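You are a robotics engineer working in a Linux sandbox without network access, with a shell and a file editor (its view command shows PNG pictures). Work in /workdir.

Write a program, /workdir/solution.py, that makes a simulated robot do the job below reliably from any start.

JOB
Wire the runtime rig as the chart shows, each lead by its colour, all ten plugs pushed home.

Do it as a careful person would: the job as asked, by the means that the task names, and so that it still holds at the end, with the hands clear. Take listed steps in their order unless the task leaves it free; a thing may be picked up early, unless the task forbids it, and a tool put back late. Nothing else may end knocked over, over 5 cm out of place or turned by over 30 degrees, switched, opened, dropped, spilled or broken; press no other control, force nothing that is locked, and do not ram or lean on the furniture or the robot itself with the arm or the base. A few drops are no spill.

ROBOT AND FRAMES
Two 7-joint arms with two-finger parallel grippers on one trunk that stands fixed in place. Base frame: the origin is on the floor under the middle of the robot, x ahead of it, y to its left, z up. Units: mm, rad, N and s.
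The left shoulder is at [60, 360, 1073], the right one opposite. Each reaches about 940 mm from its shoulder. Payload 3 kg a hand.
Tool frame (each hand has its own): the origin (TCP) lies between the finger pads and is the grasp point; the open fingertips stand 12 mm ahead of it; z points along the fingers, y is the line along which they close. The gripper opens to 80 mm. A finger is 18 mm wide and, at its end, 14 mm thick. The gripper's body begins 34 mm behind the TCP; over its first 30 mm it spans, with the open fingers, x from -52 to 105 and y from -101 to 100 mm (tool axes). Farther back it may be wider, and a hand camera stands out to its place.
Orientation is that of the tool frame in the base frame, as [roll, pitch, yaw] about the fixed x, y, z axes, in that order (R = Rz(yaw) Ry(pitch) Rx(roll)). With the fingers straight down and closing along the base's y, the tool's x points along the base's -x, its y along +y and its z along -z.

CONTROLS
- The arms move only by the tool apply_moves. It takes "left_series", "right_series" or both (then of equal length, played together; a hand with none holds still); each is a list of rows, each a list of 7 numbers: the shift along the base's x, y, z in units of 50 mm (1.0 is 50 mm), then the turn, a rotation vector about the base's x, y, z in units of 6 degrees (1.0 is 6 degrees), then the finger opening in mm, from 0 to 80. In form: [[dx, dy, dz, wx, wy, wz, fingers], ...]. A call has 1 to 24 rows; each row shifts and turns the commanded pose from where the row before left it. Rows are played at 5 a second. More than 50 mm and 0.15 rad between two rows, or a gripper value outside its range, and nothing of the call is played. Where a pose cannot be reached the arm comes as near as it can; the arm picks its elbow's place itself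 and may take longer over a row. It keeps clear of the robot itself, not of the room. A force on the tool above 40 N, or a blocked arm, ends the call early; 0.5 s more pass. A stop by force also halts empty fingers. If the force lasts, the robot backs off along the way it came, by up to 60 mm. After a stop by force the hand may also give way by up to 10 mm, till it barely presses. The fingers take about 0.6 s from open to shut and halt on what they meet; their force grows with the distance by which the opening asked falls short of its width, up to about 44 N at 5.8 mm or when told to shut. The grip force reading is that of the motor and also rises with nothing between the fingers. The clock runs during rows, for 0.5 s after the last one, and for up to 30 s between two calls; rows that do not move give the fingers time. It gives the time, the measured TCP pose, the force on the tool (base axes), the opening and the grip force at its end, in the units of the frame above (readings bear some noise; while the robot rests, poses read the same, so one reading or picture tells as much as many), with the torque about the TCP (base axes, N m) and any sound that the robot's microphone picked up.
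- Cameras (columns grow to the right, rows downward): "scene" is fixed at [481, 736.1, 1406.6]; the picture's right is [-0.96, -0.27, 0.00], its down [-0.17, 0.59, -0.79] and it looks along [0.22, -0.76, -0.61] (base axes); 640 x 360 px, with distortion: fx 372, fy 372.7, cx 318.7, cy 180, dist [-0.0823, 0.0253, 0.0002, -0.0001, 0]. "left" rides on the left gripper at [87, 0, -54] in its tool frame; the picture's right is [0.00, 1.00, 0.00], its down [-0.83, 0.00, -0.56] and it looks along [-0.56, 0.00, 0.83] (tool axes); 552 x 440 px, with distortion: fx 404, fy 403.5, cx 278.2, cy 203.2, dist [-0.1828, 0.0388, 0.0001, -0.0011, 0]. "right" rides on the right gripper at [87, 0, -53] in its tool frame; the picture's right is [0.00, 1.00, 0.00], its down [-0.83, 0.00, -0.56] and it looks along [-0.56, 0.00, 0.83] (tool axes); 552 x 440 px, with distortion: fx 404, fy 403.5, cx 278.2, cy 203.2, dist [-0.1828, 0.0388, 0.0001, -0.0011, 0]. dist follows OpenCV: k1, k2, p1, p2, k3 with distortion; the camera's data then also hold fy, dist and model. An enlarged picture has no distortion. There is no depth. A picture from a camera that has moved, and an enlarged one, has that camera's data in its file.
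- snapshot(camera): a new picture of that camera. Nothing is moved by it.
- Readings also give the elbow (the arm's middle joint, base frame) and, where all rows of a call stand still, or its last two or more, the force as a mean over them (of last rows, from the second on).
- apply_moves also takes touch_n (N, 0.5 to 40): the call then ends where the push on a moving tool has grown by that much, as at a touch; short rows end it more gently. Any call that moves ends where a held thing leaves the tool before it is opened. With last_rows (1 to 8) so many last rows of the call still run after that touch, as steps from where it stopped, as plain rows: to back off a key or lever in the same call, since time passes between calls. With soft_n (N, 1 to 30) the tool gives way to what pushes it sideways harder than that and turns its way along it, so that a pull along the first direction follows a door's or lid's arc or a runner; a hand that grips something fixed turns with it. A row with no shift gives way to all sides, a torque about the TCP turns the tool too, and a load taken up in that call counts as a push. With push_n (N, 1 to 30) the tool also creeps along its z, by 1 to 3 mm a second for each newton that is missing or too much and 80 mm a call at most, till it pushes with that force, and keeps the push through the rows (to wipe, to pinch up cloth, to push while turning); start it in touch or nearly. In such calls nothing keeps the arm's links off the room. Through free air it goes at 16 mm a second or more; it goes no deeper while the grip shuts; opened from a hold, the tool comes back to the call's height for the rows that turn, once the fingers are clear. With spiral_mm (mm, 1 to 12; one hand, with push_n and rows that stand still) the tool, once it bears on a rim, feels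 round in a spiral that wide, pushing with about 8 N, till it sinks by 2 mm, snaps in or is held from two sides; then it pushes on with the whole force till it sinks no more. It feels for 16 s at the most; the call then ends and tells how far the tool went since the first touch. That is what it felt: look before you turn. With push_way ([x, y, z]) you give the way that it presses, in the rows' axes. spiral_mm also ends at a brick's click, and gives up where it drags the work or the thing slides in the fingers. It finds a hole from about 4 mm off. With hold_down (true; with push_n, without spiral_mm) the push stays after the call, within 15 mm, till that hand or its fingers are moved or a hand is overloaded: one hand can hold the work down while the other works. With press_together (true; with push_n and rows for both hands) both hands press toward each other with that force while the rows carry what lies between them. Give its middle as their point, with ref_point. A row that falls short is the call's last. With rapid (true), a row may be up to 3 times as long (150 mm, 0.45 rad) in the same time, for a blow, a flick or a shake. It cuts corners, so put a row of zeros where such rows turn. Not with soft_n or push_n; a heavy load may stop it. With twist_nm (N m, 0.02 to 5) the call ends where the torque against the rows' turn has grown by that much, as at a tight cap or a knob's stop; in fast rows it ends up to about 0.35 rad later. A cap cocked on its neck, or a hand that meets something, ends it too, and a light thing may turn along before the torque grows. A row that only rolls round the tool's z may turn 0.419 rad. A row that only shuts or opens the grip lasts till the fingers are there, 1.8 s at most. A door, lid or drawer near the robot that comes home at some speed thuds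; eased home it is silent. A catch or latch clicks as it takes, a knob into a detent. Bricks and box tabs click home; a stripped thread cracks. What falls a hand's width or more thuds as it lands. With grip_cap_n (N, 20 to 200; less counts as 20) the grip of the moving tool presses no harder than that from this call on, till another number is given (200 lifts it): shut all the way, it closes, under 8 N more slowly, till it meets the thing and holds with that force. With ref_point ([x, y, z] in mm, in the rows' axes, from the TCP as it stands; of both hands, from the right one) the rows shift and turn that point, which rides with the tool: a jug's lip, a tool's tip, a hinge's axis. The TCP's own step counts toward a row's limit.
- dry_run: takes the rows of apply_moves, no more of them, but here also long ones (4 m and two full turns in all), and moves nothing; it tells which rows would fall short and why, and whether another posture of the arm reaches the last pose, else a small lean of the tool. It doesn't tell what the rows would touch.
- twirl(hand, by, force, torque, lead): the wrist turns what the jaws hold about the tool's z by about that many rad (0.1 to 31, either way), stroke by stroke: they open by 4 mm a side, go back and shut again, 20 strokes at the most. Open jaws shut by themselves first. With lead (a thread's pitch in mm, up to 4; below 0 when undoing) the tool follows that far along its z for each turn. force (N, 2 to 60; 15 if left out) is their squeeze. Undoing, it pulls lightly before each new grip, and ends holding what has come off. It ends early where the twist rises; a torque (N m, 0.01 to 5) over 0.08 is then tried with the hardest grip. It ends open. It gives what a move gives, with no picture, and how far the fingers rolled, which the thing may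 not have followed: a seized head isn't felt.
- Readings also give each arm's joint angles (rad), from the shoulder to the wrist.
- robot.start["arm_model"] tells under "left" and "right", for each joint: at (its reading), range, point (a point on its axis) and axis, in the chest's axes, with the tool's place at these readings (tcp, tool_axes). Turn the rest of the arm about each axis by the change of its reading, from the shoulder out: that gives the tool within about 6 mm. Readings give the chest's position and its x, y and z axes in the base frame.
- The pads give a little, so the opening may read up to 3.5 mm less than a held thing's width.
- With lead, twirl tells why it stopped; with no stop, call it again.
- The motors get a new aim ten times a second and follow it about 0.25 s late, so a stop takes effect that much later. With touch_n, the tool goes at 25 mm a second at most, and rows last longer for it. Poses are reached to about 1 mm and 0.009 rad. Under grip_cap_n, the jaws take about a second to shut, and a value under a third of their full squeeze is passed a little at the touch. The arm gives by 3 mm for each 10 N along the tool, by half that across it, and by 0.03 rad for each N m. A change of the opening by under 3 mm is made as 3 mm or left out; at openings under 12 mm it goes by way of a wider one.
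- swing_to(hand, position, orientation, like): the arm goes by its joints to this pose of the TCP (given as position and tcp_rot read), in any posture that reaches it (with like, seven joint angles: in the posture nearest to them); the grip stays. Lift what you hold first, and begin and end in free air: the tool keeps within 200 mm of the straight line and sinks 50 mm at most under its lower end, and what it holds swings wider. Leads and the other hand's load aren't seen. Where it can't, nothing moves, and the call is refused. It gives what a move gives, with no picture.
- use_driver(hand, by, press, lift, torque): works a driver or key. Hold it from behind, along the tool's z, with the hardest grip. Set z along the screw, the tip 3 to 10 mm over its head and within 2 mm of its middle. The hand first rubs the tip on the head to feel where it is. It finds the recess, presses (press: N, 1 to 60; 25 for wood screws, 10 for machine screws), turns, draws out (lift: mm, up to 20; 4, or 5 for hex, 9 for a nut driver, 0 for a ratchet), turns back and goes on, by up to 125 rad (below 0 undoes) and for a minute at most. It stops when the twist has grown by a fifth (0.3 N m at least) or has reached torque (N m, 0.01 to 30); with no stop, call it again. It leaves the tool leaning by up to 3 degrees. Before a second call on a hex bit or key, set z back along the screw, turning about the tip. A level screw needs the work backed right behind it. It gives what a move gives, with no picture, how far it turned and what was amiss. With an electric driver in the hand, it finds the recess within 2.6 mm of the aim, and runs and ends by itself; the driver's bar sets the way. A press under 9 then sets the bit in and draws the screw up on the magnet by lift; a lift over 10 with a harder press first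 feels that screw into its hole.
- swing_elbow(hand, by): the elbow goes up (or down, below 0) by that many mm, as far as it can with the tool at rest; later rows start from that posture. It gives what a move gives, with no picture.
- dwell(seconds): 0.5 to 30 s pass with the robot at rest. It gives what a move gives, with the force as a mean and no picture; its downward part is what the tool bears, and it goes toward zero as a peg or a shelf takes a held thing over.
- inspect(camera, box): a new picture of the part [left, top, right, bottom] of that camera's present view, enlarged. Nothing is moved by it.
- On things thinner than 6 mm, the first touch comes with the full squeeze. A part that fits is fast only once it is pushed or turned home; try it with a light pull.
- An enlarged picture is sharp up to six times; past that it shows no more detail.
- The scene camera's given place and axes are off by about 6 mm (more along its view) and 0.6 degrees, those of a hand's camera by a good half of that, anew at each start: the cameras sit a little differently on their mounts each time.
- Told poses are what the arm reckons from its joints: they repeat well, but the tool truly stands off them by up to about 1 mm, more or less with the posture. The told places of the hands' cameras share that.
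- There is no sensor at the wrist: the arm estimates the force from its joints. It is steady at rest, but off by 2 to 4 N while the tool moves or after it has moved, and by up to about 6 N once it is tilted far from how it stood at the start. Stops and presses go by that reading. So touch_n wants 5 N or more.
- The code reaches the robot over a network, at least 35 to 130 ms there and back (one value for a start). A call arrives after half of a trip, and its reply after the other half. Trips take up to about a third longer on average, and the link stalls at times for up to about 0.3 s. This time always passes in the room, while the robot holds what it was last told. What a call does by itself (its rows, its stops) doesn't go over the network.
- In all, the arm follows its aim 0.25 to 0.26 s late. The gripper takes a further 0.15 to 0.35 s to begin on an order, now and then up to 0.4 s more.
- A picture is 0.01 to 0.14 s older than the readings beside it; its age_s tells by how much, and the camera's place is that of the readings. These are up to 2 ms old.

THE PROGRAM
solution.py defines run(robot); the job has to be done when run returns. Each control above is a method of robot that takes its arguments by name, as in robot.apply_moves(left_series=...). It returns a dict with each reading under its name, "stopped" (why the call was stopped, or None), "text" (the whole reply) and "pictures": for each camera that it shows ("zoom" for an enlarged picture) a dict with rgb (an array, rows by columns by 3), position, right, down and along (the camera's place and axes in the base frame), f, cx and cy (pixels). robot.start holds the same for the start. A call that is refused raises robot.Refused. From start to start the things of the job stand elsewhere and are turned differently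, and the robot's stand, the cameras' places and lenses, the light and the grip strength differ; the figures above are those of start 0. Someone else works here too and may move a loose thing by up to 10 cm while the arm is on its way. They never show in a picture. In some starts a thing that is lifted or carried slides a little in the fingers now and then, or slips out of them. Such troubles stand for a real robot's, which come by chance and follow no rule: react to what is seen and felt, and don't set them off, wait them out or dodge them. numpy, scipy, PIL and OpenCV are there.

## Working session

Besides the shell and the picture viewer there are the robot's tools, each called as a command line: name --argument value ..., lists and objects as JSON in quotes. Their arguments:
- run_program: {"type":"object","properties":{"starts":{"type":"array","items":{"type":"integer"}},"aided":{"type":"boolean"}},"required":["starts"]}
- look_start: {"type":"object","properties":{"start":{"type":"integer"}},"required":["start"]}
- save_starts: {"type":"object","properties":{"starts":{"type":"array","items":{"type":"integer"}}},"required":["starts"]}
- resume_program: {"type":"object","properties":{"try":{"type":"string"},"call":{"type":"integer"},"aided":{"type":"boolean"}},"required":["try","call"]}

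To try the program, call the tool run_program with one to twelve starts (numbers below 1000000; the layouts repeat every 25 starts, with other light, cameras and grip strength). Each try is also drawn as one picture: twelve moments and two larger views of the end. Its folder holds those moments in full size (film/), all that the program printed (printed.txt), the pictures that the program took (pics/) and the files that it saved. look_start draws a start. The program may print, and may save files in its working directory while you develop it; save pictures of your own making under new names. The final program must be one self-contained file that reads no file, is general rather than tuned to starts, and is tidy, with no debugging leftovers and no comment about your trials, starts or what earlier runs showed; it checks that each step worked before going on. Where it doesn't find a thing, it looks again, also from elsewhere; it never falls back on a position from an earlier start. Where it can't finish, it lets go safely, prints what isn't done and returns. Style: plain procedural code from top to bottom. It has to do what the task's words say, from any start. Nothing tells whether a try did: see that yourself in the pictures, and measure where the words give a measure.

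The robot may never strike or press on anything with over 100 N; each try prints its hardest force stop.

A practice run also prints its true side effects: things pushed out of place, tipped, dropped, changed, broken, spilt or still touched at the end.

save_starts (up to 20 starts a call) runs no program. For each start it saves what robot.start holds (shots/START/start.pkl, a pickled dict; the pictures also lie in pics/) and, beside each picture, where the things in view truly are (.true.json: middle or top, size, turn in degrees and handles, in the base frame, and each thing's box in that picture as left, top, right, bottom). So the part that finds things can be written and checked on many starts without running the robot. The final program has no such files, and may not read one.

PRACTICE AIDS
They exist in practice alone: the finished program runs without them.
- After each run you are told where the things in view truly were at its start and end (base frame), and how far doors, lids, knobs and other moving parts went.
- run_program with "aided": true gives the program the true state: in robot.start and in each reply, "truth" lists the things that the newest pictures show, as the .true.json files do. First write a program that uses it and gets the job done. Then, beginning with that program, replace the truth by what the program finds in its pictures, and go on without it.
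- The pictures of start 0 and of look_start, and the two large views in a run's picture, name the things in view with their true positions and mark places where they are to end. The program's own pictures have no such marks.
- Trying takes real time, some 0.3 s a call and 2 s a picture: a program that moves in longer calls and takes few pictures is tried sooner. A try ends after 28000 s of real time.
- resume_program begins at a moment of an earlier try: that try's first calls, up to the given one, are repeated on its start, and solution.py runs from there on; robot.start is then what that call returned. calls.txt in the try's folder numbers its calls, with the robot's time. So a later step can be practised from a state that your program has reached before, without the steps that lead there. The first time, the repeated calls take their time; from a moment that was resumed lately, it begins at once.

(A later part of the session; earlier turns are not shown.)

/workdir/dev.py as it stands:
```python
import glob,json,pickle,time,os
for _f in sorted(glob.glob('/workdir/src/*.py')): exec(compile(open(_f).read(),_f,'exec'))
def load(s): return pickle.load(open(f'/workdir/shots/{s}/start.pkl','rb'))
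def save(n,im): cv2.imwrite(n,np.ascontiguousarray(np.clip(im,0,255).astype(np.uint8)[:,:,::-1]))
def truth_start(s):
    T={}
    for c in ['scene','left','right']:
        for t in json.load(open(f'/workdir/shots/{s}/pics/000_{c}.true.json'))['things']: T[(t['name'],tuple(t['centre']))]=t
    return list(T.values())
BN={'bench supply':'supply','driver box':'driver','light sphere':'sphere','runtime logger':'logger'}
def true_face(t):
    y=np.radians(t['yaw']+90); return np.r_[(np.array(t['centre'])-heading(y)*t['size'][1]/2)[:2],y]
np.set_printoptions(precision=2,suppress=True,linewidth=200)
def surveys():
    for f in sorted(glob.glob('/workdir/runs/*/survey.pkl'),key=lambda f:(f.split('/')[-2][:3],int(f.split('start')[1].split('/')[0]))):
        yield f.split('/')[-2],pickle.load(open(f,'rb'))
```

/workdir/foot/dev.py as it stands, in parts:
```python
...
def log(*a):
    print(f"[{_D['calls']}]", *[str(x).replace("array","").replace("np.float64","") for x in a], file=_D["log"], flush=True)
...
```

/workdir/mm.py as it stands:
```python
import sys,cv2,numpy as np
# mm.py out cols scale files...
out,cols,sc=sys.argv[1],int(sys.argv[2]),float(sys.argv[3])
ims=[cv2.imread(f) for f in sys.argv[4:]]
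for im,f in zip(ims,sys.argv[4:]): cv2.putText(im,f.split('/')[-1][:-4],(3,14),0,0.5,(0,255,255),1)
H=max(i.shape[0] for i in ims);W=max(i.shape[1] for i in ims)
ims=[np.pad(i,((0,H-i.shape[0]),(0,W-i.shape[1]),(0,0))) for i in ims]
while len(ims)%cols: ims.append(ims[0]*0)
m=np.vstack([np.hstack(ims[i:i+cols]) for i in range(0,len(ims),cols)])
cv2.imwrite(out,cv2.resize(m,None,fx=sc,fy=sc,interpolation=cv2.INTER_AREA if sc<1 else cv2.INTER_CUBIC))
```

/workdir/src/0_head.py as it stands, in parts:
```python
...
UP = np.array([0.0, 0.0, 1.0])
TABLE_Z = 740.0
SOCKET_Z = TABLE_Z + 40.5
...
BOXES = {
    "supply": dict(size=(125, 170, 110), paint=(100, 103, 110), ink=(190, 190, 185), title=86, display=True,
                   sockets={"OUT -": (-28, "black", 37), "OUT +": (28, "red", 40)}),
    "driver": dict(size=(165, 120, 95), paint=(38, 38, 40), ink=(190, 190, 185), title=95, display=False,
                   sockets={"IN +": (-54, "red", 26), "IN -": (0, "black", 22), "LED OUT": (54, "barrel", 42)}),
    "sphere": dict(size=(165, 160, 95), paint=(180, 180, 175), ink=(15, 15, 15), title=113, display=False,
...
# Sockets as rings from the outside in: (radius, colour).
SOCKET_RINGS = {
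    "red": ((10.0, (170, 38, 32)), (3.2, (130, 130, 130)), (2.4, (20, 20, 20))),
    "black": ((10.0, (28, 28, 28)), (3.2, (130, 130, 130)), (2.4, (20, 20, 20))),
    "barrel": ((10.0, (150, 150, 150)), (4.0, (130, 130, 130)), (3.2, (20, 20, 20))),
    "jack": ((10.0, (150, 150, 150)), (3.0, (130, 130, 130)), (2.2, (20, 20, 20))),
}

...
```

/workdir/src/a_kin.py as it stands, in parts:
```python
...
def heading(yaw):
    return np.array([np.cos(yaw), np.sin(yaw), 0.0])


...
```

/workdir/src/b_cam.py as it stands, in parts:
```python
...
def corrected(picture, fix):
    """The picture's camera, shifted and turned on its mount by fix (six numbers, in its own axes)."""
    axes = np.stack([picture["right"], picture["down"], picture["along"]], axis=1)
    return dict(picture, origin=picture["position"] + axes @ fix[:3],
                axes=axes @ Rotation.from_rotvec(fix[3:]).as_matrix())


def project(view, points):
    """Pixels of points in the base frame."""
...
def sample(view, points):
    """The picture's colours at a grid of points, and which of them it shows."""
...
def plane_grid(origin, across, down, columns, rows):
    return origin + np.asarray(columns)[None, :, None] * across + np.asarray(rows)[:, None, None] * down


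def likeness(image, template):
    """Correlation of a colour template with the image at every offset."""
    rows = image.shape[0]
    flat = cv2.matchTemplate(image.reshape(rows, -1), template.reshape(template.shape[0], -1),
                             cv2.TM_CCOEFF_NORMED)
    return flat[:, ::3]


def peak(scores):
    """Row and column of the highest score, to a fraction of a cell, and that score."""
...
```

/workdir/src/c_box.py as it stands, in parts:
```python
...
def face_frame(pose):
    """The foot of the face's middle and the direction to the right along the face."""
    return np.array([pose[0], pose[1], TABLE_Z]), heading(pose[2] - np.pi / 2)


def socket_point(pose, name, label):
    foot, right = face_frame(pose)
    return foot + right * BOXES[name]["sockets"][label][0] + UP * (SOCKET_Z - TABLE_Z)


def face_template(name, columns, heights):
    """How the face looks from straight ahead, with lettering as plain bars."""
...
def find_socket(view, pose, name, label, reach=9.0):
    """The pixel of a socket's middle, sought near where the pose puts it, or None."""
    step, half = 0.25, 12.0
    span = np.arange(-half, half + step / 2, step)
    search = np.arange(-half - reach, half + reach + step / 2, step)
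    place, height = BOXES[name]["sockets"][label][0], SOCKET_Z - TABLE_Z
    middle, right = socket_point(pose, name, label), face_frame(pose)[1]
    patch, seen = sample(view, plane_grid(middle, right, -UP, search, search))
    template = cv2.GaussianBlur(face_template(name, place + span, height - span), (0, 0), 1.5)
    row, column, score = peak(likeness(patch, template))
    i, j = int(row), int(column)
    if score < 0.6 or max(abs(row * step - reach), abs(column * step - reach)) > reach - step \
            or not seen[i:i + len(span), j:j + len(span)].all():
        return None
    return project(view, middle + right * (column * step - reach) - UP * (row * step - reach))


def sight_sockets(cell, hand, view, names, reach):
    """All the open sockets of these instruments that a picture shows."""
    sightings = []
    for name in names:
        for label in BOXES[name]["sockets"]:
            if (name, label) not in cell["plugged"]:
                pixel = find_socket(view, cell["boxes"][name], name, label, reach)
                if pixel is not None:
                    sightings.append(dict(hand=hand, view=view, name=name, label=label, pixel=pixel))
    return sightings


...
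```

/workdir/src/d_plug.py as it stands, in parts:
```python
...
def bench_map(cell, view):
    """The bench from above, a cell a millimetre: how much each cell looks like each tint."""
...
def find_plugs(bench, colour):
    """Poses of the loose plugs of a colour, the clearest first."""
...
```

```bash
cd /workdir && grep -v "push " runs/011_start5/log.txt | cut -c1-300 | head -45; ls runs/011_start5/pics | head -80 | tr '\n' ' '
```

```text
[2] faces {'supply': ((0.9207425117492676), ([728.5, 286.1,   0.1])), 'driver': ((0.8990881443023682), ([725.9, 115.2,   0. ]))}
[4] faces {'sphere': ((0.8069544434547424), ([740.8, -68.7,  -0. ])), 'logger': ((0.9381741285324097), ([ 741.4, -230.7,    0. ]))}
[14] calibrated 34 0.7253530083303872 {'left': ([-0.6,  0.3,  4. , -0. , -0. ,  0. ]), 'right': ([-2.3,  0.5, -5.3,  0. ,  0. ,  0. ])} {'supply': ([731.5, 284.5,   0.1]), 'driver': ([728.1, 114.5,   0. ]), 'sphere': ([741.3, -66.6,   0. ]), 'logger': ([ 742.1, -231.9,    0. ])}
[16] seek red 303 [(([617.9, 273.1, -22.6]), (0.89)), (([643.5, 333.7, -22.4]), (0.88))] [([643.1, 333.4, 746. , -23. ,  90. ]), ([618.1, 272.4, 746. , -23. ,  90. ])]
[16] plan red ('driver', 'IN +') [617.9 273.1 -22.6] {'tilt': 0.77, 'back': 23.0, 'roll': 0.0, 'skew': 0.0, 'opening': 20.0, 'hand': 'left', 'cost': 1.37}
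[20] close [(([616.9, 271.9, -22.3]), (0.94))] [([643.1, 333.4, 746. , -23. ,  90. ]), ([618.1, 272.4, 746. , -23. ,  90. ])]
[22] down [-0.1 -0.4  0. ] [1.2, -0.3, 2.4] None
[23] shut 10.8 [1.2, -0.2, 2.3]
[28] shoulder [23.3 -1.2 -9.1] expected [ 23.    0.  -10.1] true [([ 23.5,   0.1, -10.3])]
[28] socket ('driver', 'IN +') [727.7 167.1 780.5] [728.  113.2   0.3] [([727., 114.,   0.])] [-0.408, 0.789, 0.71, 2.059, -2.3, 0.604, -0.997]
[48] PLUGGED red ('driver', 'IN +') 95.3
[50] seek red 334 [(([644.3, 322.2,  46.7]), (0.9))] [([644.3, 322.3, 746. ,  47. ,  90. ]), ([721., 169., 782.,  -1.,  91.])]
[50] plan red ('supply', 'OUT +') [644.3 322.2  46.7] {'tilt': 0.77, 'back': 23.0, 'roll': 0.0, 'skew': 0.0, 'opening': 26.0, 'hand': 'left', 'cost': 1.44}
[53] close [] [([644.3, 322.3, 746. ,  47. ,  90. ]), ([721., 169., 782.,  -1.,  91.])]
[55] seek red 334 [(([644.6, 322.2,  46.4]), (0.9))] [([644.3, 322.3, 746. ,  47. ,  90. ]), ([721., 169., 782.,  -1.,  91.])]
[55] plan red ('supply', 'OUT +') [644.6 322.2  46.4] {'tilt': 0.77, 'back': 23.0, 'roll': 0.0, 'skew': 0.0, 'opening': 26.0, 'hand': 'left', 'cost': 1.48}
[58] close [] [([644.3, 322.3, 746. ,  47. ,  90. ]), ([721., 169., 782.,  -1.,  91.])]
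[60] seek red 334 [(([644.3, 322. ,  46.6]), (0.89))] [([644.3, 322.3, 746. ,  47. ,  90. ]), ([721., 169., 782.,  -1.,  91.])]
[60] plan red ('supply', 'OUT +') [644.3 322.   46.6] {'tilt': 0.77, 'back': 23.0, 'roll': 0.0, 'skew': 0.0, 'opening': 26.0, 'hand': 'left', 'cost': 1.46}
[63] close [] [([644.3, 322.3, 746. ,  47. ,  90. ]), ([721., 169., 782.,  -1.,  91.])]
[65] seek black 132 [(([634.9, 100. , -11.6]), (0.8))] [([648. , 163.2, 746. , -12. ,  90. ]), ([635. ,  99.2, 746. , -12. ,  90. ])]
[67] seek black 242 [(([634.9, 100. , -11.6]), (0.8))] [([648. , 163.2, 746. , -12. ,  90. ]), ([635. ,  99.2, 746. , -12. ,  90. ])]
[69] seek black 22 [(([634.9, 100. , -11.6]), (0.8))] [([648. , 163.2, 746. , -12. ,  90. ]), ([635. ,  99.2, 746. , -12. ,  90. ])]
[69] plan black ('driver', 'IN -') [634.9 100.  -11.6] {'tilt': 0.77, 'back': 23.0, 'roll': 0.0, 'skew': 0.0, 'opening': 20.0, 'hand': 'left', 'cost': 3.14}
[72] close [(([633.7,  98.4, -11.7]), (0.9))] [([648. , 163.2, 746. , -12. ,  90. ]), ([635. ,  99.2, 746. , -12. ,  90. ])]
[74] down [-0.2 -0.6  0. ] [-0.5, 1.4, 0.3] None
[75] shut 10.8 [-0.6, 1.2, 0.4]
[80] shoulder [23.3 -1.2 -8.3] expected [ 23.    0.  -10.1] true [([24.1, -0.3, -9.9])]
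[80] socket ('driver', 'IN -') None [728.  113.2   0.3] [([734. , 115.1,  -2. ])] [-0.279, 0.817, 0.696, 2.0, -2.21, 0.649, -1.014]
[85] seek black 100 [(([659.9, 112.1,   3.9]), (0.8)), (([651.6, 164.9,  -1.6]), (0.74))] [([651. , 165.1, 746. ,  -3. ,  90. ]), ([659. , 111.9, 746. ,   4. ,  90. ])]
[85] plan black ('driver', 'IN -') [659.9 112.1   3.9] {'tilt': 0.77, 'back': 23.0, 'roll': 0.0, 'skew': 0.0, 'opening': 20.0, 'hand': 'left', 'cost': 2.05}
[88] close [(([658.8, 110.9,   4. ]), (0.89))] [([651. , 165.1, 746. ,  -3. ,  90. ]), ([659. , 111.9, 746. ,   4. ,  90. ])]
[90] down [-0.3 -0.3  0.5] [0.6, -0.8, 2.3] None
[91] shut 10.8 [0.7, -1.0, 2.3]
[96] shoulder [23.1 -1.6 -7.4] expected [ 23.    0.  -10.1] true [([ 24.2,  -1. , -10. ])]
[96] socket ('driver', 'IN -') None [728.  113.2   0.3] [([734. , 115.1,  -2. ])] [-0.274, 0.81, 0.689, 2.002, -2.208, 0.644, -1.007]
[101] seek black 165 [(([659.5, 113.3,   4.9]), (0.72))] [([651., 165., 746.,  -2.,  90.]), ([659. , 111.9, 746. ,   4. ,  90. ])]
[103] seek black 275 [(([659.5, 113.3,   4.9]), (0.72))] [([651., 165., 746.,  -2.,  90.]), ([659. , 111.9, 746. ,   4. ,  90. ])]
[105] seek black 55 [(([659.5, 113.3,   4.9]), (0.72)), (([650.5, 165. ,  -1.1]), (0.67))] [([651., 165., 746.,  -2.,  90.]), ([659. , 111.9, 746. ,   4. ,  90. ])]
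[105] plan black ('driver', 'IN -') [659.5 113.3   4.9] {'tilt': 0.77, 'back': 23.0, 'roll': 0.0, 'skew': 0.0, 'opening': 20.0, 'hand': 'left', 'cost': 1.95}
[108] close [(([658.2, 111.6,   5.1]), (0.89))] [([651., 165., 746.,  -2.,  90.]), ([659. , 111.9, 746. ,   4. ,  90. ])]
[110] down [ 0.3  0.2 -0.1] [0.3, 0.1, 0.6] None
[111] shut 10.8 [-0.2, 0.3, -0.2]
[116] shoulder [23.2 -1.2 -8.7] expected [ 23.    0.  -10.1] true [([24.1, -0.4, -9.7])]
[116] socket ('driver', 'IN -') None [728.  113.2   0.3] [([734. , 115.1,  -2. ])] [-0.272, 0.81, 0.689, 2.0, -2.203, 0.646, -1.016]
000_left.json 000_left.png 000_right.json 000_right.png 000_scene.json 000_scene.png 002_left.json 002_left.png 005_right.json 005_right.png 009_right.json 009_right.png 012_right.json 012_right.png 016_left.json 016_left.png 018_left.json 018_left.png 021_left.json 021_left.png 026_left.json 026_left.png 035_left.json 035_left.png 036_zoom.json 036_zoom.png 062_left.json 062_left.png 066_left.json 066_left.png 068_left.json 068_left.png 072_left.json 072_left.png 074_left.json 074_left.png 078_left.json 078_left.png 080_left.json 080_left.png 083_left.json 083_left.png 085_left.json 085_left.png 089_left.json 089_left.png 097_left.json 097_left.png 098_zoom.json 098_zoom.png 104_left.json 104_left.png 108_left.json 108_left.png 115_left.json 115_left.png 116_zoom.json 116_zoom.png 122_left.json 122_left.png 124_left.json 124_left.png 127_left.json 127_left.png 130_left.json 130_left.png 138_left.json 138_left.png 139_zoom.json 139_zoom.png 145_left.json 145_left.png 147_left.json 147_left.png 149_left.json 149_left.png 153_left.json 153_left.png 160_left.json 160_left.png 
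```

```bash
cd /workdir && python3 mm.py tmp/a.png 3 1.0 runs/011_start5/pics/{026_left,035_left,062_left,066_left,080_left,097_left}.png; cat runs/011_start5/pics/066_left.json | head -50
```

```text
{"position": [655.7, 335.1, 900.8], "right": [0.7298, -0.6837, 0.0006], "down": [-0.6733, -0.7188, -0.1734], "along": [0.119, 0.1262, -0.9848], "f": 404.0, "cx": 278.2, "cy": 203.2, "fy": 403.5, "dist": [-0.1828, 0.0388, 0.0001, -0.0011, 0], "model": "radial", "age_s": 0.027}
```

View /workdir/tmp/a.png

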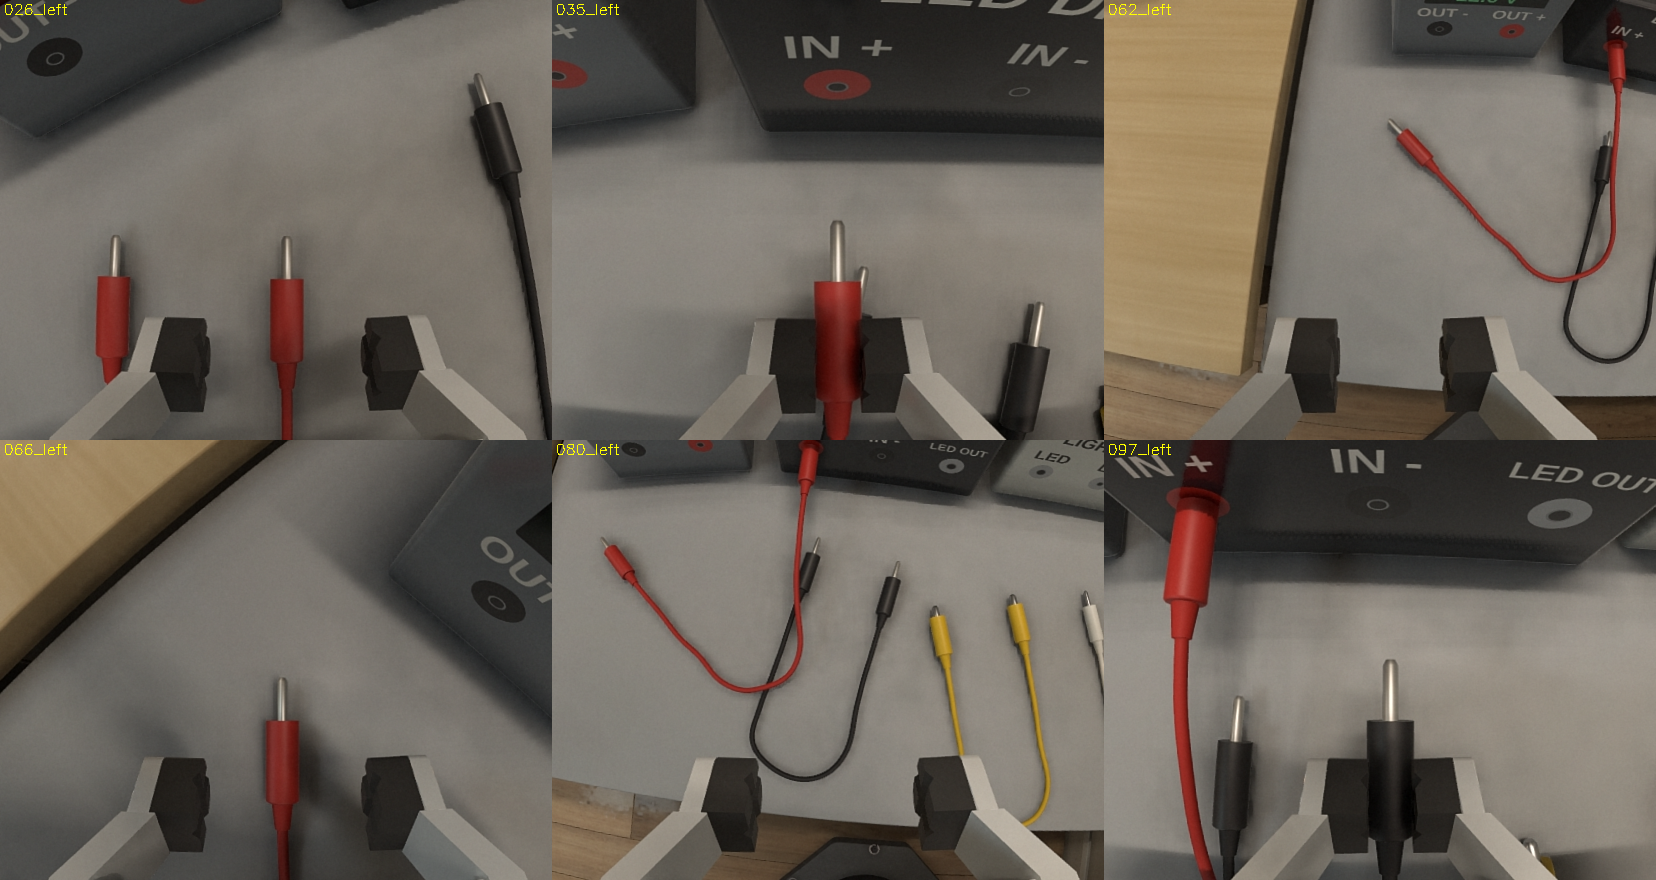

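```bash
cd /workdir && cat >> dev.py <<'EOF'
def picture(path):
    p=json.load(open(path+'.json')); p={k:(np.array(v) if isinstance(v,list) else v) for k,v in p.items()}
    p['rgb']=cv2.imread(path+'.png')[:,:,::-1].copy(); return p
def hand_view(path,opening=40,fix=np.zeros(6)):
    v=corrected(picture(path),fix)
    cam=np.array([[0,1,0],[-.83,0,-.56],[-.56,0,.83]]).T
    u,_,w=np.linalg.svd(np.stack([v['right'],v['down'],v['along']],1)@np.linalg.inv(cam)); rot=u@w
    return dict(v,tool=(v['position']-rot@np.array([87,0,-54]),rot),opening=opening)
EOF
cat > t1.py <<'EOF'
from dev import *
cell=dict(boxes={'supply':np.array([731.5,284.5,.1]),'driver':np.array([728.1,114.5,0])},plugged={})
v=hand_view('runs/011_start5/pics/066_left')
b=bench_map(cell,v)
print(find_plugs(b,'red'))
im=np.hstack([np.dstack([b['red'],b['shadow'],b['unknown']]),np.dstack([b['black'],b['white'],b['bench']])])*255
save('tmp/a.png',cv2.resize(im,None,fx=2.5,fy=2.5))
EOF
python3 t1.py
```

```text
[{'colour': 'red', 'pose': array([644.45, 321.04,   0.83]), 'likeness': np.float64(0.5580172538757324)}]
```

View /workdir/tmp/a.png

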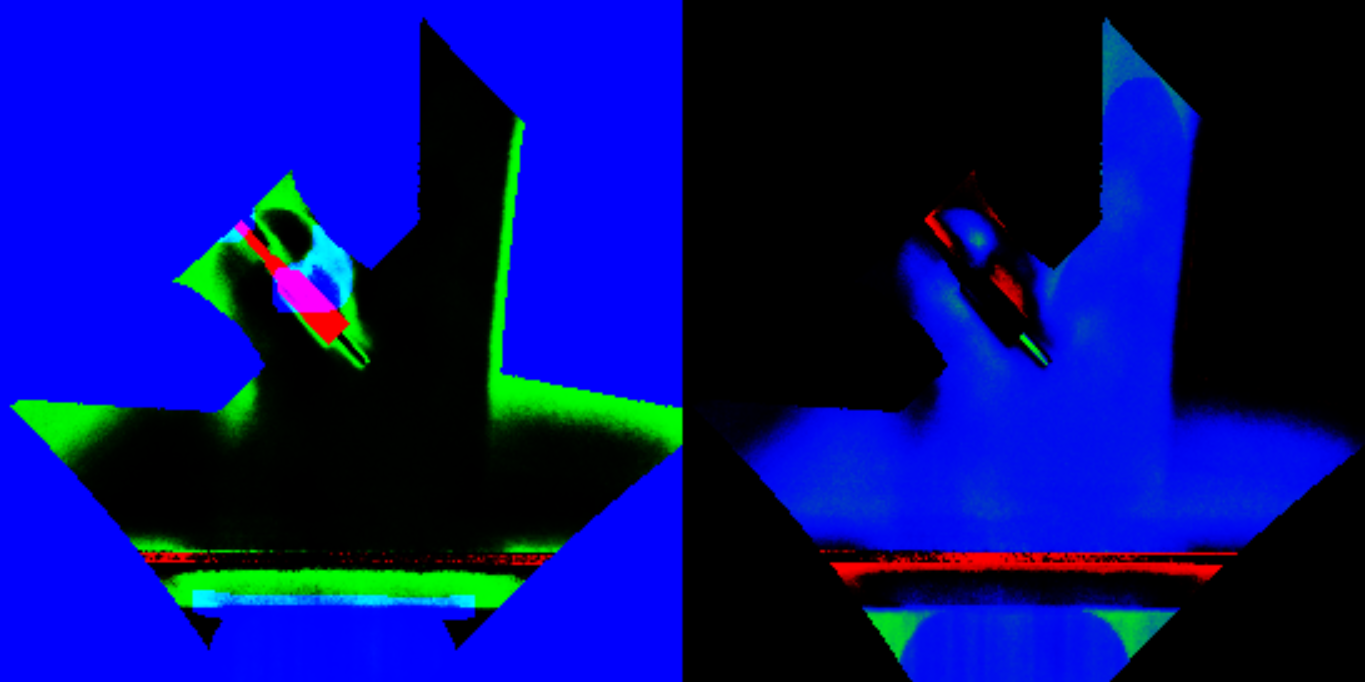

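```bash
cd /workdir && grep -E "push |PLUGGED|spiral" runs/011_start5/log.txt | cut -c1-110 | head -100; python3 mm.py tmp/a.png 2 1.3 shots/{5,0,7,12}/pics/000_scene.png
```

```text
[31]    push -1.7 F -0.1 [ 0.1 -0.7  1.6] [-15.7   0.2   0.3] False None
[32]    push 0.5 F 4.4 [-4.4 -1.1  3.8] [-13.5  -0.3   0.9] False None
[33]    push 2.5 F 3.3 [-3.3 -3.4  3.7] [-11.5  -0.4   0.6] False None
[34]    push 3.2 F 4.3 [-4.3 -0.5  2.4] [-10.8  -0.3   0.8] False None
[35]    push 4.3 F 7.6 [-7.6  1.   3.2] [-9.7 -0.3  0.6] False None
[36]    push 6.3 F 6.0 [-6.  -0.8  2.6] [-7.7 -0.5  0.6] False None
[37]    push 7.8 F 10.0 [-10.    0.7   1.8] [-6.2 -0.2  0.7] False None
[38]    push 7.8 F 15.4 [-15.4   1.6   1.9] [-6.2 -0.2  0.8] False None
[39]    push 9.5 F 15.8 [-15.8   1.1   5.7] [-4.5 -0.7  1. ] False None
[40]    push 10.7 F 17.5 [-17.5   0.    4.5] [-3.3 -0.6  1.3] False None
[41]    push 12.7 F 17.8 [-17.8   2.    8.9] [-1.3 -0.6  1.3] False None
[42]    push 13.8 F 20.5 [-20.5   2.6   8.6] [-0.2 -0.1  1.3] False None
[43]    push 16.6 F 20.8 [-20.8   2.1   7.3] [2.5 0.3 1.1] False None
[44]    push 19.3 F 19.8 [-19.8   3.4   8.5] [5.2 0.6 1.4] False None
[45]    push 20.4 F 20.4 [-20.4   4.6   8.3] [6.3 0.7 1.1] False None
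[46]    push 24.0 F 12.2 [-12.2   0.6   5.4] [9.9 0.7 1.1] True None
[48] PLUGGED red ('driver', 'IN +') 95.3
[156]    push -0.7 F 0.3 [-0.3 -2.1 -0.8] [-8.7 -0.2  0.8] False None
[157]    push 1.0 F 1.9 [-1.9 -2.4 -1.1] [-7.  -0.   0.6] False None
[158]    push 2.5 F 4.1 [-4.1 -3.3 -0.2] [-5.5 -0.   0.7] False None
[159]    push 3.3 F 6.3 [-6.3 -4.5  0.9] [-4.7 -0.   0.9] False None
[160]    push 4.2 F 9.1 [-9.1 -3.9  0.6] [-3.8 -0.2  0.8] False None
[161]    push 6.6 F 8.0 [-8.  -5.5  1.1] [-1.4 -0.   0.9] False None
[162]    push 8.1 F 9.9 [-9.9 -4.9  1.2] [ 0.1 -0.3  0.9] True None
[164] PLUGGED yellow ('sphere', 'LED') 272.3
[181]    push -1.7 F 0.6 [-0.6 -1.9 -1.4] [-9.7 -0.9  0.6] False None
[182]    push 0.0 F 1.9 [-1.9 -1.   0.3] [-8.  -0.5  0.9] False None
[183]    push 1.7 F 5.8 [-5.8 -0.3  0.6] [-6.3 -0.9  0.8] False None
[184]    push 2.3 F 8.2 [-8.2  0.1  0.3] [-5.7 -0.5  1. ] False None
[185]    push 2.8 F 12.3 [-12.3   0.7   0.3] [-5.2 -0.5  0.9] False None
[186]    push 4.4 F 13.0 [-13.    0.5   0.2] [-3.6 -1.5  0.6] False None
[187]    push 5.7 F 13.4 [-13.4  -0.8   1.9] [-2.3 -2.1 -0.2] False None
[188]    push 7.4 F 12.5 [-12.5  -1.4   2.7] [-0.6 -2.3  0.3] False None
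[189]    push 8.9 F 11.9 [-11.9  -3.4   3.4] [ 0.9 -2.9  0.1] False None
[190]    push 11.7 F 14.9 [-14.9  -2.6   4.1] [ 3.7 -3.6  0.4] False None
[191]    push 12.9 F 12.7 [-12.7  -2.8   2.7] [ 4.9 -3.6  0.1] False None
[192]    push 12.9 F 17.6 [-17.6  -1.4   3.9] [ 4.9 -3.6  0.1] False None
[193]    push 13.5 F 22.8 [-22.8   0.    3.3] [ 5.5 -3.7  0. ] False None
[194]    push 13.8 F 27.1 [-27.1   2.1   2.7] [ 5.8 -3.8 -0.3] False None
[195]    push 14.4 F 28.8 [-28.8   2.2   1.9] [ 6.4 -4.  -0.5] False None
[196]    push 16.2 F 30.7 [-30.7   1.6   0.8] [ 8.2 -4.  -0.8] False None
[197]    push 18.0 F 29.5 [-29.5   3.    0.1] [10.  -4.1 -0.8] False None
[198]    push 23.9 F -0.8 [ 0.8 -4.3  0.3] [15.9 -3.6  0.6] True stopped in row 1 (left hand): the force on th
[200] PLUGGED yellow ('driver', 'LED OUT') 313.6
[217]    push -1.7 F 2.5 [-2.5 -0.2  0.3] [-13.7  -0.    0. ] False None
[218]    push -1.7 F 7.0 [-7.  -1.6  1.3] [-13.7   0.1   0. ] False None
[219]    push -1.6 F 12.4 [-12.4  -1.5   1.9] [-13.6   0.1   0. ] False None
[220]    spiral [-3.2 -0.7  1.5] ['chest axes: [[1.0, 0.0, 0.0], [0.0, 1.0, 0.0], [0.0, 0.0, 1.0]]', 'stops so
[221]    push 8.8 F 4.2 [-4.2  0.5  1.6] [-3.2 -0.7  1.6] False None
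[222]    push 9.2 F 9.0 [-9.  -1.2  2.2] [-2.8 -0.7  1.6] False None
[223]    push 10.7 F 7.9 [-7.9 -0.2  2.4] [-1.3 -0.7  1.7] True None
[225] PLUGGED white ('logger', 'CH 2') 347.1
[241]    push -1.7 F 3.0 [-3.  -2.1  1.2] [-13.7   0.4   0.2] False None
[242]    push -1.6 F 7.7 [-7.7 -2.6  2.1] [-13.6   0.7   0.2] False None
[243]    push -1.6 F 12.6 [-12.6  -3.3   2.7] [-13.6   1.    0.1] False None
[244]    spiral [-4.  -0.  -2.9] ['chest axes: [[1.0, 0.0, 0.0], [0.0, 1.0, 0.0], [0.0, 0.0, 1.0]]', 'stops so
[245]    push 8.1 F 5.0 [-5.  -0.7  0.8] [-3.9  0.1 -2.8] False None
[246]    push 8.2 F 10.3 [-10.3  -1.7   1.8] [-3.8  0.1 -2.8] False None
[247]    push 9.2 F 13.1 [-13.1  -1.9   2.5] [-2.8  0.4 -2.8] False None
[248]    push 11.4 F 13.5 [-13.5  -1.8   3.1] [-0.6  0.5 -3. ] False None
[249]    push 13.3 F 14.6 [-14.6  -1.8   4.2] [ 1.3  0.3 -3.2] True None
[251] PLUGGED white ('sphere', 'TEMP') 383.5
[296]    push -0.5 F 1.4 [-1.4 -0.1  0.6] [-12.5   0.2  -0. ] False None
[297]    push 1.6 F 0.6 [-0.6 -0.5  1.3] [-10.4   0.1   0.3] False None
[298]    push 2.6 F 2.7 [-2.7 -1.5  0.8] [-9.4  0.3  0.6] False None
[299]    push 4.2 F 3.2 [-3.2 -1.4  1.2] [-7.8  0.2  0.5] False None
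[300]    push 5.8 F 3.6 [-3.6 -2.4  0.9] [-6.2  0.2  0.3] False None
[301]    push 7.2 F 6.4 [-6.4 -3.6  1. ] [-4.8  0.2  0.3] False None
[302]    push 7.9 F 9.7 [-9.7 -3.3  1.1] [-4.1  0.3  0.6] False None
[303]    push 9.9 F 11.2 [-11.2  -3.9   0.9] [-2.1  0.2  0.2] False None
[304]    push 12.1 F 10.4 [-10.4  -3.3   1.1] [0.1 0.3 0.2] True None
[306] PLUGGED green ('sphere', 'LUX') 460.7
```

View /workdir/tmp/a.png

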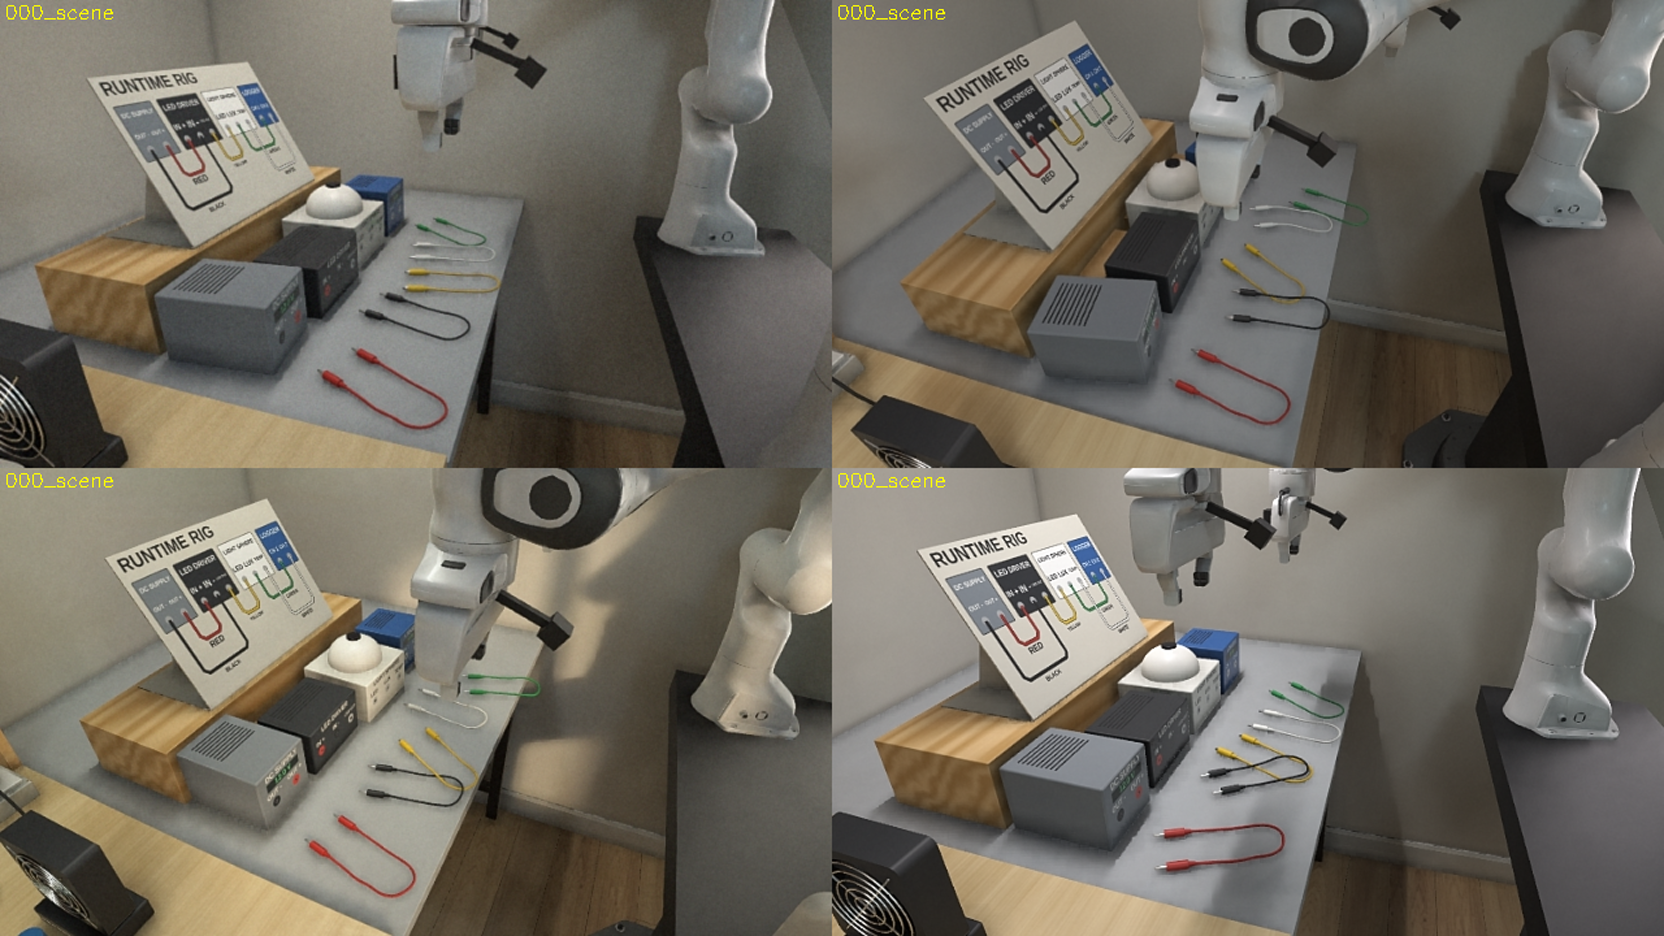

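```bash
cd /workdir && sed -i 's/^SOCKET_Z = .*/SOCKET_Z = TABLE_Z + 42.0/' src/0_head.py && cat > t1.py <<'EOF'
from dev import *
K=pickle.load(open('runs/011_start5/kept.pkl','rb'))
tiles=[];tops=[]
for k in K:
    if k['tag']!='socket': continue
    name,label=k['socket']
    pose=[true_face(t) for t in k['truth'] if BN.get(t['name'])==name][0]
    s=np.arange(-16,16,0.16)
    p,_=sample(k['view'],plane_grid(socket_point(pose,name,label),face_frame(pose)[1],-UP,s,s))
    p=p*1.4; p[100,::4]=255; p[::4,100]=255
    foot,right=face_frame(pose)
    q,_=sample(k['view'],plane_grid(foot,right,-heading(pose[2]),np.arange(-90,90,.45),np.arange(-25,20,.45)))
    tiles.append(p); tops.append(q*1.4)
im=np.vstack([np.hstack(tiles[:5]+tiles[:1]*1),np.hstack(tiles[5:10]+tiles[:1])]+[np.hstack(tops[i:i+3]) for i in (0,4,7)])
save('tmp/a.png',im)
EOF
python3 t1.py
```

```text
(no output)
```

View /workdir/tmp/a.png

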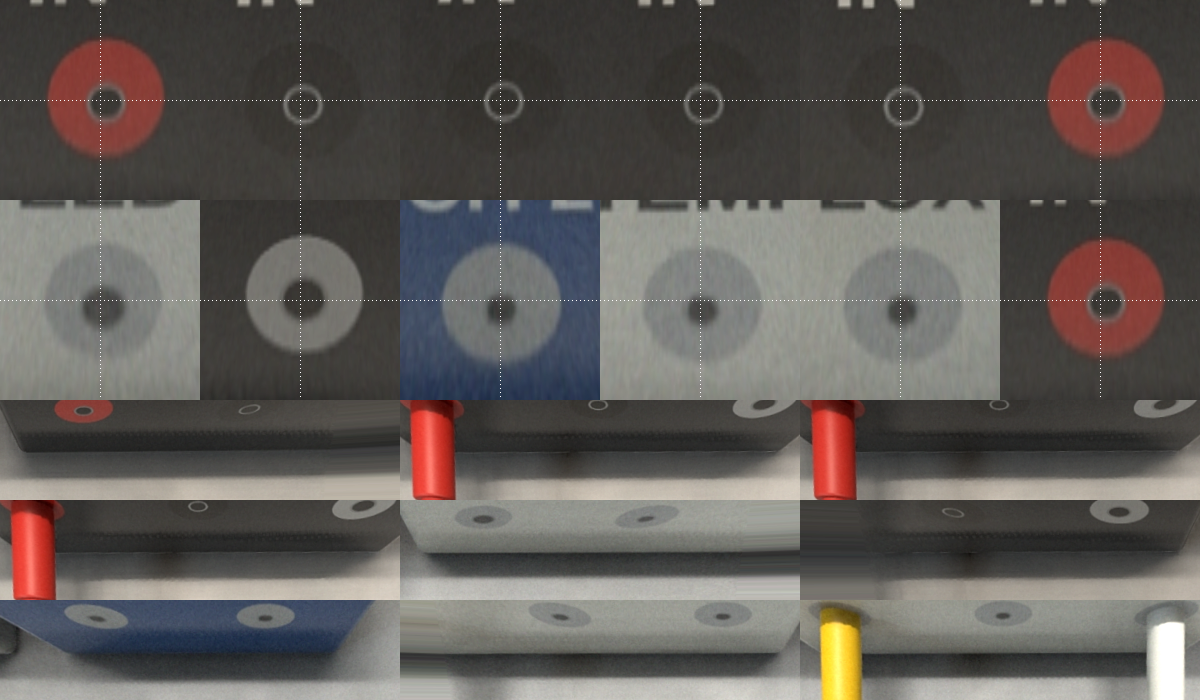

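```bash
cd /workdir && python3 - <<'EOF'
import re
p='src/0_head.py'; s=open(p).read()
s=s.replace('paint=(38, 38, 40)','paint=(50, 50, 51)')
a=s.index('SOCKET_RINGS = {'); b=s.index('}',a)+1
s=s[:a]+'''SOCKET_RINGS = {
    "red": ((9.5, (150, 50, 45)), (3.2, (130, 130, 130)), (2.6, (45, 45, 45))),
    "black": ((9.5, (45, 45, 45)), (3.2, (130, 130, 130)), (2.6, (45, 45, 45))),
    "barrel": ((9.5, (140, 140, 140)), (3.4, (45, 45, 45))),
    "jack": ((9.5, (140, 140, 140)), (2.4, (45, 45, 45))),
}'''+s[b:]
open(p,'w').write(s)
p='src/c_box.py'; s=open(p).read()
s=s.replace('''    row, column, score = peak(likeness(patch, template))
''','''    row, column, score = peak(likeness(cv2.GaussianBlur(patch, (0, 0), 1.0), template))
    SC.append((name, label, score))  #D
''').replace("step, half = 0.25, 12.0","step, half = 0.25, 11.0")
s=s.replace('''def sight_sockets(''','''def face_yaw(view, pose, name):
    """An instrument's yaw, from the direction in which its foot makes the sharpest line on the bench."""
    half = BOXES[name]["size"][0] / 2 - 8
    span, depths = np.arange(-half, half), np.arange(-14, 14, 0.25)
    yaws, sharpness = pose[2] + np.radians(np.arange(-6, 6.1, 0.25)), []
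    for yaw in yaws:
        foot, right = face_frame((pose[0], pose[1], yaw))
        strip, seen = sample(view, plane_grid(foot, right, heading(yaw), span, depths))
        steps = np.diff(np.log(strip + 5), axis=0)[:, seen.all(axis=0)]
        sharpness.append((steps.mean(axis=1) ** 2).sum() if steps.shape[1] > 40 else 0.0)
    index = int(np.argmax(sharpness))
    SC.append((name, 'yaw', sharpness[index] / max(min(sharpness), 1e-9)))  #D
    return yaws[index] if 0 < index < len(yaws) - 1 else pose[2]


def sight_sockets(''')
open(p,'w').write(s)
EOF
echo 'SC=[]' >> dev.py
cat > t1.py <<'EOF'
from dev import *
import dev
K=pickle.load(open('runs/011_start5/kept.pkl','rb'))
for k in K:
    if k['tag']!='socket': continue
    name,label=k['socket']
    tp=[true_face(t) for t in k['truth'] if BN.get(t['name'])==name][0]
    px=find_socket(k['view'],k['pose'],name,label,14)
    fit=least_squares(lambda xy: project(k['view'], np.r_[xy, SOCKET_Z]) - px, tp[:2]).x if px is not None else 0
    print(name,label,round(SC[-1][2],2),fit-socket_point(tp,name,label)[:2],np.degrees([face_yaw(k['view'],k['pose'],name),tp[2]]),round(SC[-1][2],1))
import collections
R=collections.defaultdict(list);Y=collections.defaultdict(list)
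for run,S in surveys():
    T={BN[t['name']]:true_face(t) for s in S for t in s['truth'] if t['name'] in BN}
    for s in S:
        v=corrected(s['pic'],np.zeros(6))
        for n,p in T.items():
            for l in BOXES[n]['sockets']:
                u=project(v,socket_point(p,n,l))
                if 40<u[0]<510 and 25<u[1]<400:
                    px=find_socket(v,p,n,l,12); R[n,l].append((SC[-1][2],np.nan if px is None else np.linalg.norm(px-u)))
            u=project(v,face_frame(p)[0])
            if 100<u[0]<450 and 20<u[1]<400: Y[n].append(np.degrees(face_yaw(v,p+[3,2,.03],n)-p[2]))
for k,r in R.items():
    r=np.array(r); print(k,len(r),np.percentile(r[:,0],[0,10,50]),np.isnan(r[:,1]).sum(),np.nanmax(r[:,1]).round(1))
for n,y in Y.items(): print(n,len(y),np.percentile(y,[0,10,50,90,100]))
EOF
python3 t1.py
```

```text
driver IN + 0.98 [ 0.06 -0.87] [0.55 0.  ] 6.4
driver IN - 0.58 [-734.04 -115.09] [-1.65 -2.  ] 4.8
driver IN - 0.59 [-734.04 -115.09] [-1.65 -2.  ] 5.1
driver IN - 0.58 [-734.04 -115.09] [-1.65 -2.  ] 5.0
driver IN - 0.58 [-734.04 -115.09] [-1.65 -2.  ] 4.8
sphere LED 0.96 [-0.37 -0.43] [0.17 0.  ] 9.1
driver LED OUT 0.86 [ 0.19 -0.5 ] [-1.9 -2. ] 3.2
logger CH 2 0.91 [-0.28 -0.13] [0.19 0.  ] 2.5
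sphere TEMP 0.96 [-0.58 -0.25] [0.23 0.  ] 8.6
sphere LUX 0.95 [-0.59 -0.3 ] [0.19 0.  ] 7.1
('driver', 'IN +') 43 [0.92 0.93 0.96] 5 11.2
('driver', 'IN -') 31 [0.24 0.56 0.73] 6 8.8
('driver', 'LED OUT') 44 [0.86 0.93 0.96] 3 10.2
('supply', 'OUT -') 35 [0.92 0.94 0.95] 1 11.2
('supply', 'OUT +') 36 [0.91 0.93 0.95] 3 11.1
('sphere', 'LED') 41 [0.83 0.93 0.96] 1 11.6
('sphere', 'LUX') 29 [0.75 0.9  0.94] 0 9.2
('sphere', 'TEMP') 35 [0.76 0.9  0.94] 0 9.5
('logger', 'CH 1') 38 [0.88 0.92 0.94] 0 9.7
('logger', 'CH 2') 31 [0.88 0.92 0.94] 0 9.4
driver 29 [-1.03 -0.53 -0.03  0.52  0.72]
supply 38 [-0.53 -0.53  0.22  0.72  1.97]
logger 29 [-1.28 -0.38 -0.03  0.22  0.47]
sphere 23 [-0.78 -0.28 -0.03  0.22  0.72]
```

```bash
cd /workdir && python3 - <<'EOF'
p='src/c_box.py'; s=open(p).read()
s=s.replace("peak(likeness(cv2.GaussianBlur(patch, (0, 0), 1.0), template))","peak(cv2.matchTemplate(cv2.GaussianBlur(patch, (0, 0), 1.0), template, cv2.TM_CCOEFF_NORMED))")
open(p,'w').write(s)
EOF
python3 t1.py | cut -c1-70 | head -20
```

```text
driver IN + 0.96 [ 0.06 -0.87] [0.55 0.  ] 6.4
driver IN - 0.64 [-0.35 -0.5 ] [-1.65 -2.  ] 4.8
driver IN - 0.64 [-0.11 -0.61] [-1.65 -2.  ] 5.1
driver IN - 0.64 [-0.34 -0.55] [-1.65 -2.  ] 5.0
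driver IN - 0.64 [-0.55 -0.53] [-1.65 -2.  ] 4.8
sphere LED 0.97 [-0.37 -0.43] [0.17 0.  ] 9.1
driver LED OUT 0.86 [ 0.19 -0.5 ] [-1.9 -2. ] 3.2
logger CH 2 0.91 [-0.28 -0.13] [0.19 0.  ] 2.5
sphere TEMP 0.96 [-0.58 -0.25] [0.23 0.  ] 8.6
sphere LUX 0.96 [-0.59 -0.3 ] [0.19 0.  ] 7.1
('driver', 'IN +') 43 [0.86 0.89 0.93] 5 11.2
('driver', 'IN -') 31 [0.24 0.61 0.76] 5 8.8
('driver', 'LED OUT') 44 [0.86 0.93 0.96] 3 10.2
('supply', 'OUT -') 35 [0.93 0.94 0.96] 1 11.2
('supply', 'OUT +') 36 [0.88 0.89 0.93] 3 11.1
('sphere', 'LED') 41 [0.93 0.95 0.97] 1 11.6
('sphere', 'LUX') 29 [0.9  0.93 0.95] 0 9.2
('sphere', 'TEMP') 35 [0.91 0.93 0.95] 0 9.5
('logger', 'CH 1') 38 [0.88 0.92 0.94] 0 9.7
('logger', 'CH 2') 31 [0.88 0.91 0.94] 0 9.4
```

```bash
cd /workdir && python3 - <<'EOF'
p='src/c_box.py'; s=open(p).read()
s=s.replace('''    step, half = 0.25, 11.0
''','''    place, kind, _ = BOXES[name]["sockets"][label]
    disc_shows = np.linalg.norm(np.subtract(SOCKET_RINGS[kind][0][1], BOXES[name]["paint"])) > 30
    step, half, height = 0.25, 11.0 if disc_shows else 6.0, SOCKET_Z - TABLE_Z
''').replace('''    place, height = BOXES[name]["sockets"][label][0], SOCKET_Z - TABLE_Z
''','')
open(p,'w').write(s)
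EOF
python3 t1.py | cut -c1-70 | grep "IN -"
```

```text
driver IN - 0.71 [-0.37 -0.45] [-1.65 -2.  ] 4.8
driver IN - 0.72 [-0.13 -0.56] [-1.65 -2.  ] 5.1
driver IN - 0.71 [-0.36 -0.56] [-1.65 -2.  ] 5.0
driver IN - 0.71 [-0.56 -0.53] [-1.65 -2.  ] 4.8
('driver', 'IN -') 31 [0.42 0.66 0.79] 4 8.9
```

```bash
cd /workdir && cat > t2.py <<'EOF'
from dev import *
K=[k for k in pickle.load(open('runs/011_start5/kept.pkl','rb')) if k['tag']=='socket']
k=K[1]; name,label=k['socket']; pose=[true_face(t) for t in k['truth'] if BN.get(t['name'])==name][0]
s=np.arange(-6,6.1,0.25)
p,_=sample(k['view'],plane_grid(socket_point(pose,name,label)+[0,-.5,-.75],face_frame(pose)[1],-UP,s,s))
print(p[24,:,1].astype(int)); print(p[:,24,1].astype(int))
t=cv2.GaussianBlur(face_template(name,s,42-s),(0,0),1.5); print(t[24,:,1].astype(int))
EOF
python3 t2.py
```

```text
[40 40 40 40 40 40 41 41 39 37 43 61 81 80 56 39 39 40 41 41 41 40 40 40 40 41 40 39 39 39 39 37 36 53 73 79 67 50 42 39 39 39 39 40 40 40 38 39 38]
[36 37 37 38 38 39 39 39 39 40 48 58 65 67 66 54 42 39 36 37 39 40 39 39 40 42 42 42 41 40 40 42 45 59 75 76 63 51 47 43 41 42 42 41 40 40 39 39 39]
[44 44 44 44 44 45 45 45 46 50 61 77 91 91 77 61 50 46 45 45 45 45 44 44 44 44 44 45 45 45 45 46 50 61 77 91 91 77 61 50 46 45 45 45 44 44 44 44 44]
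```

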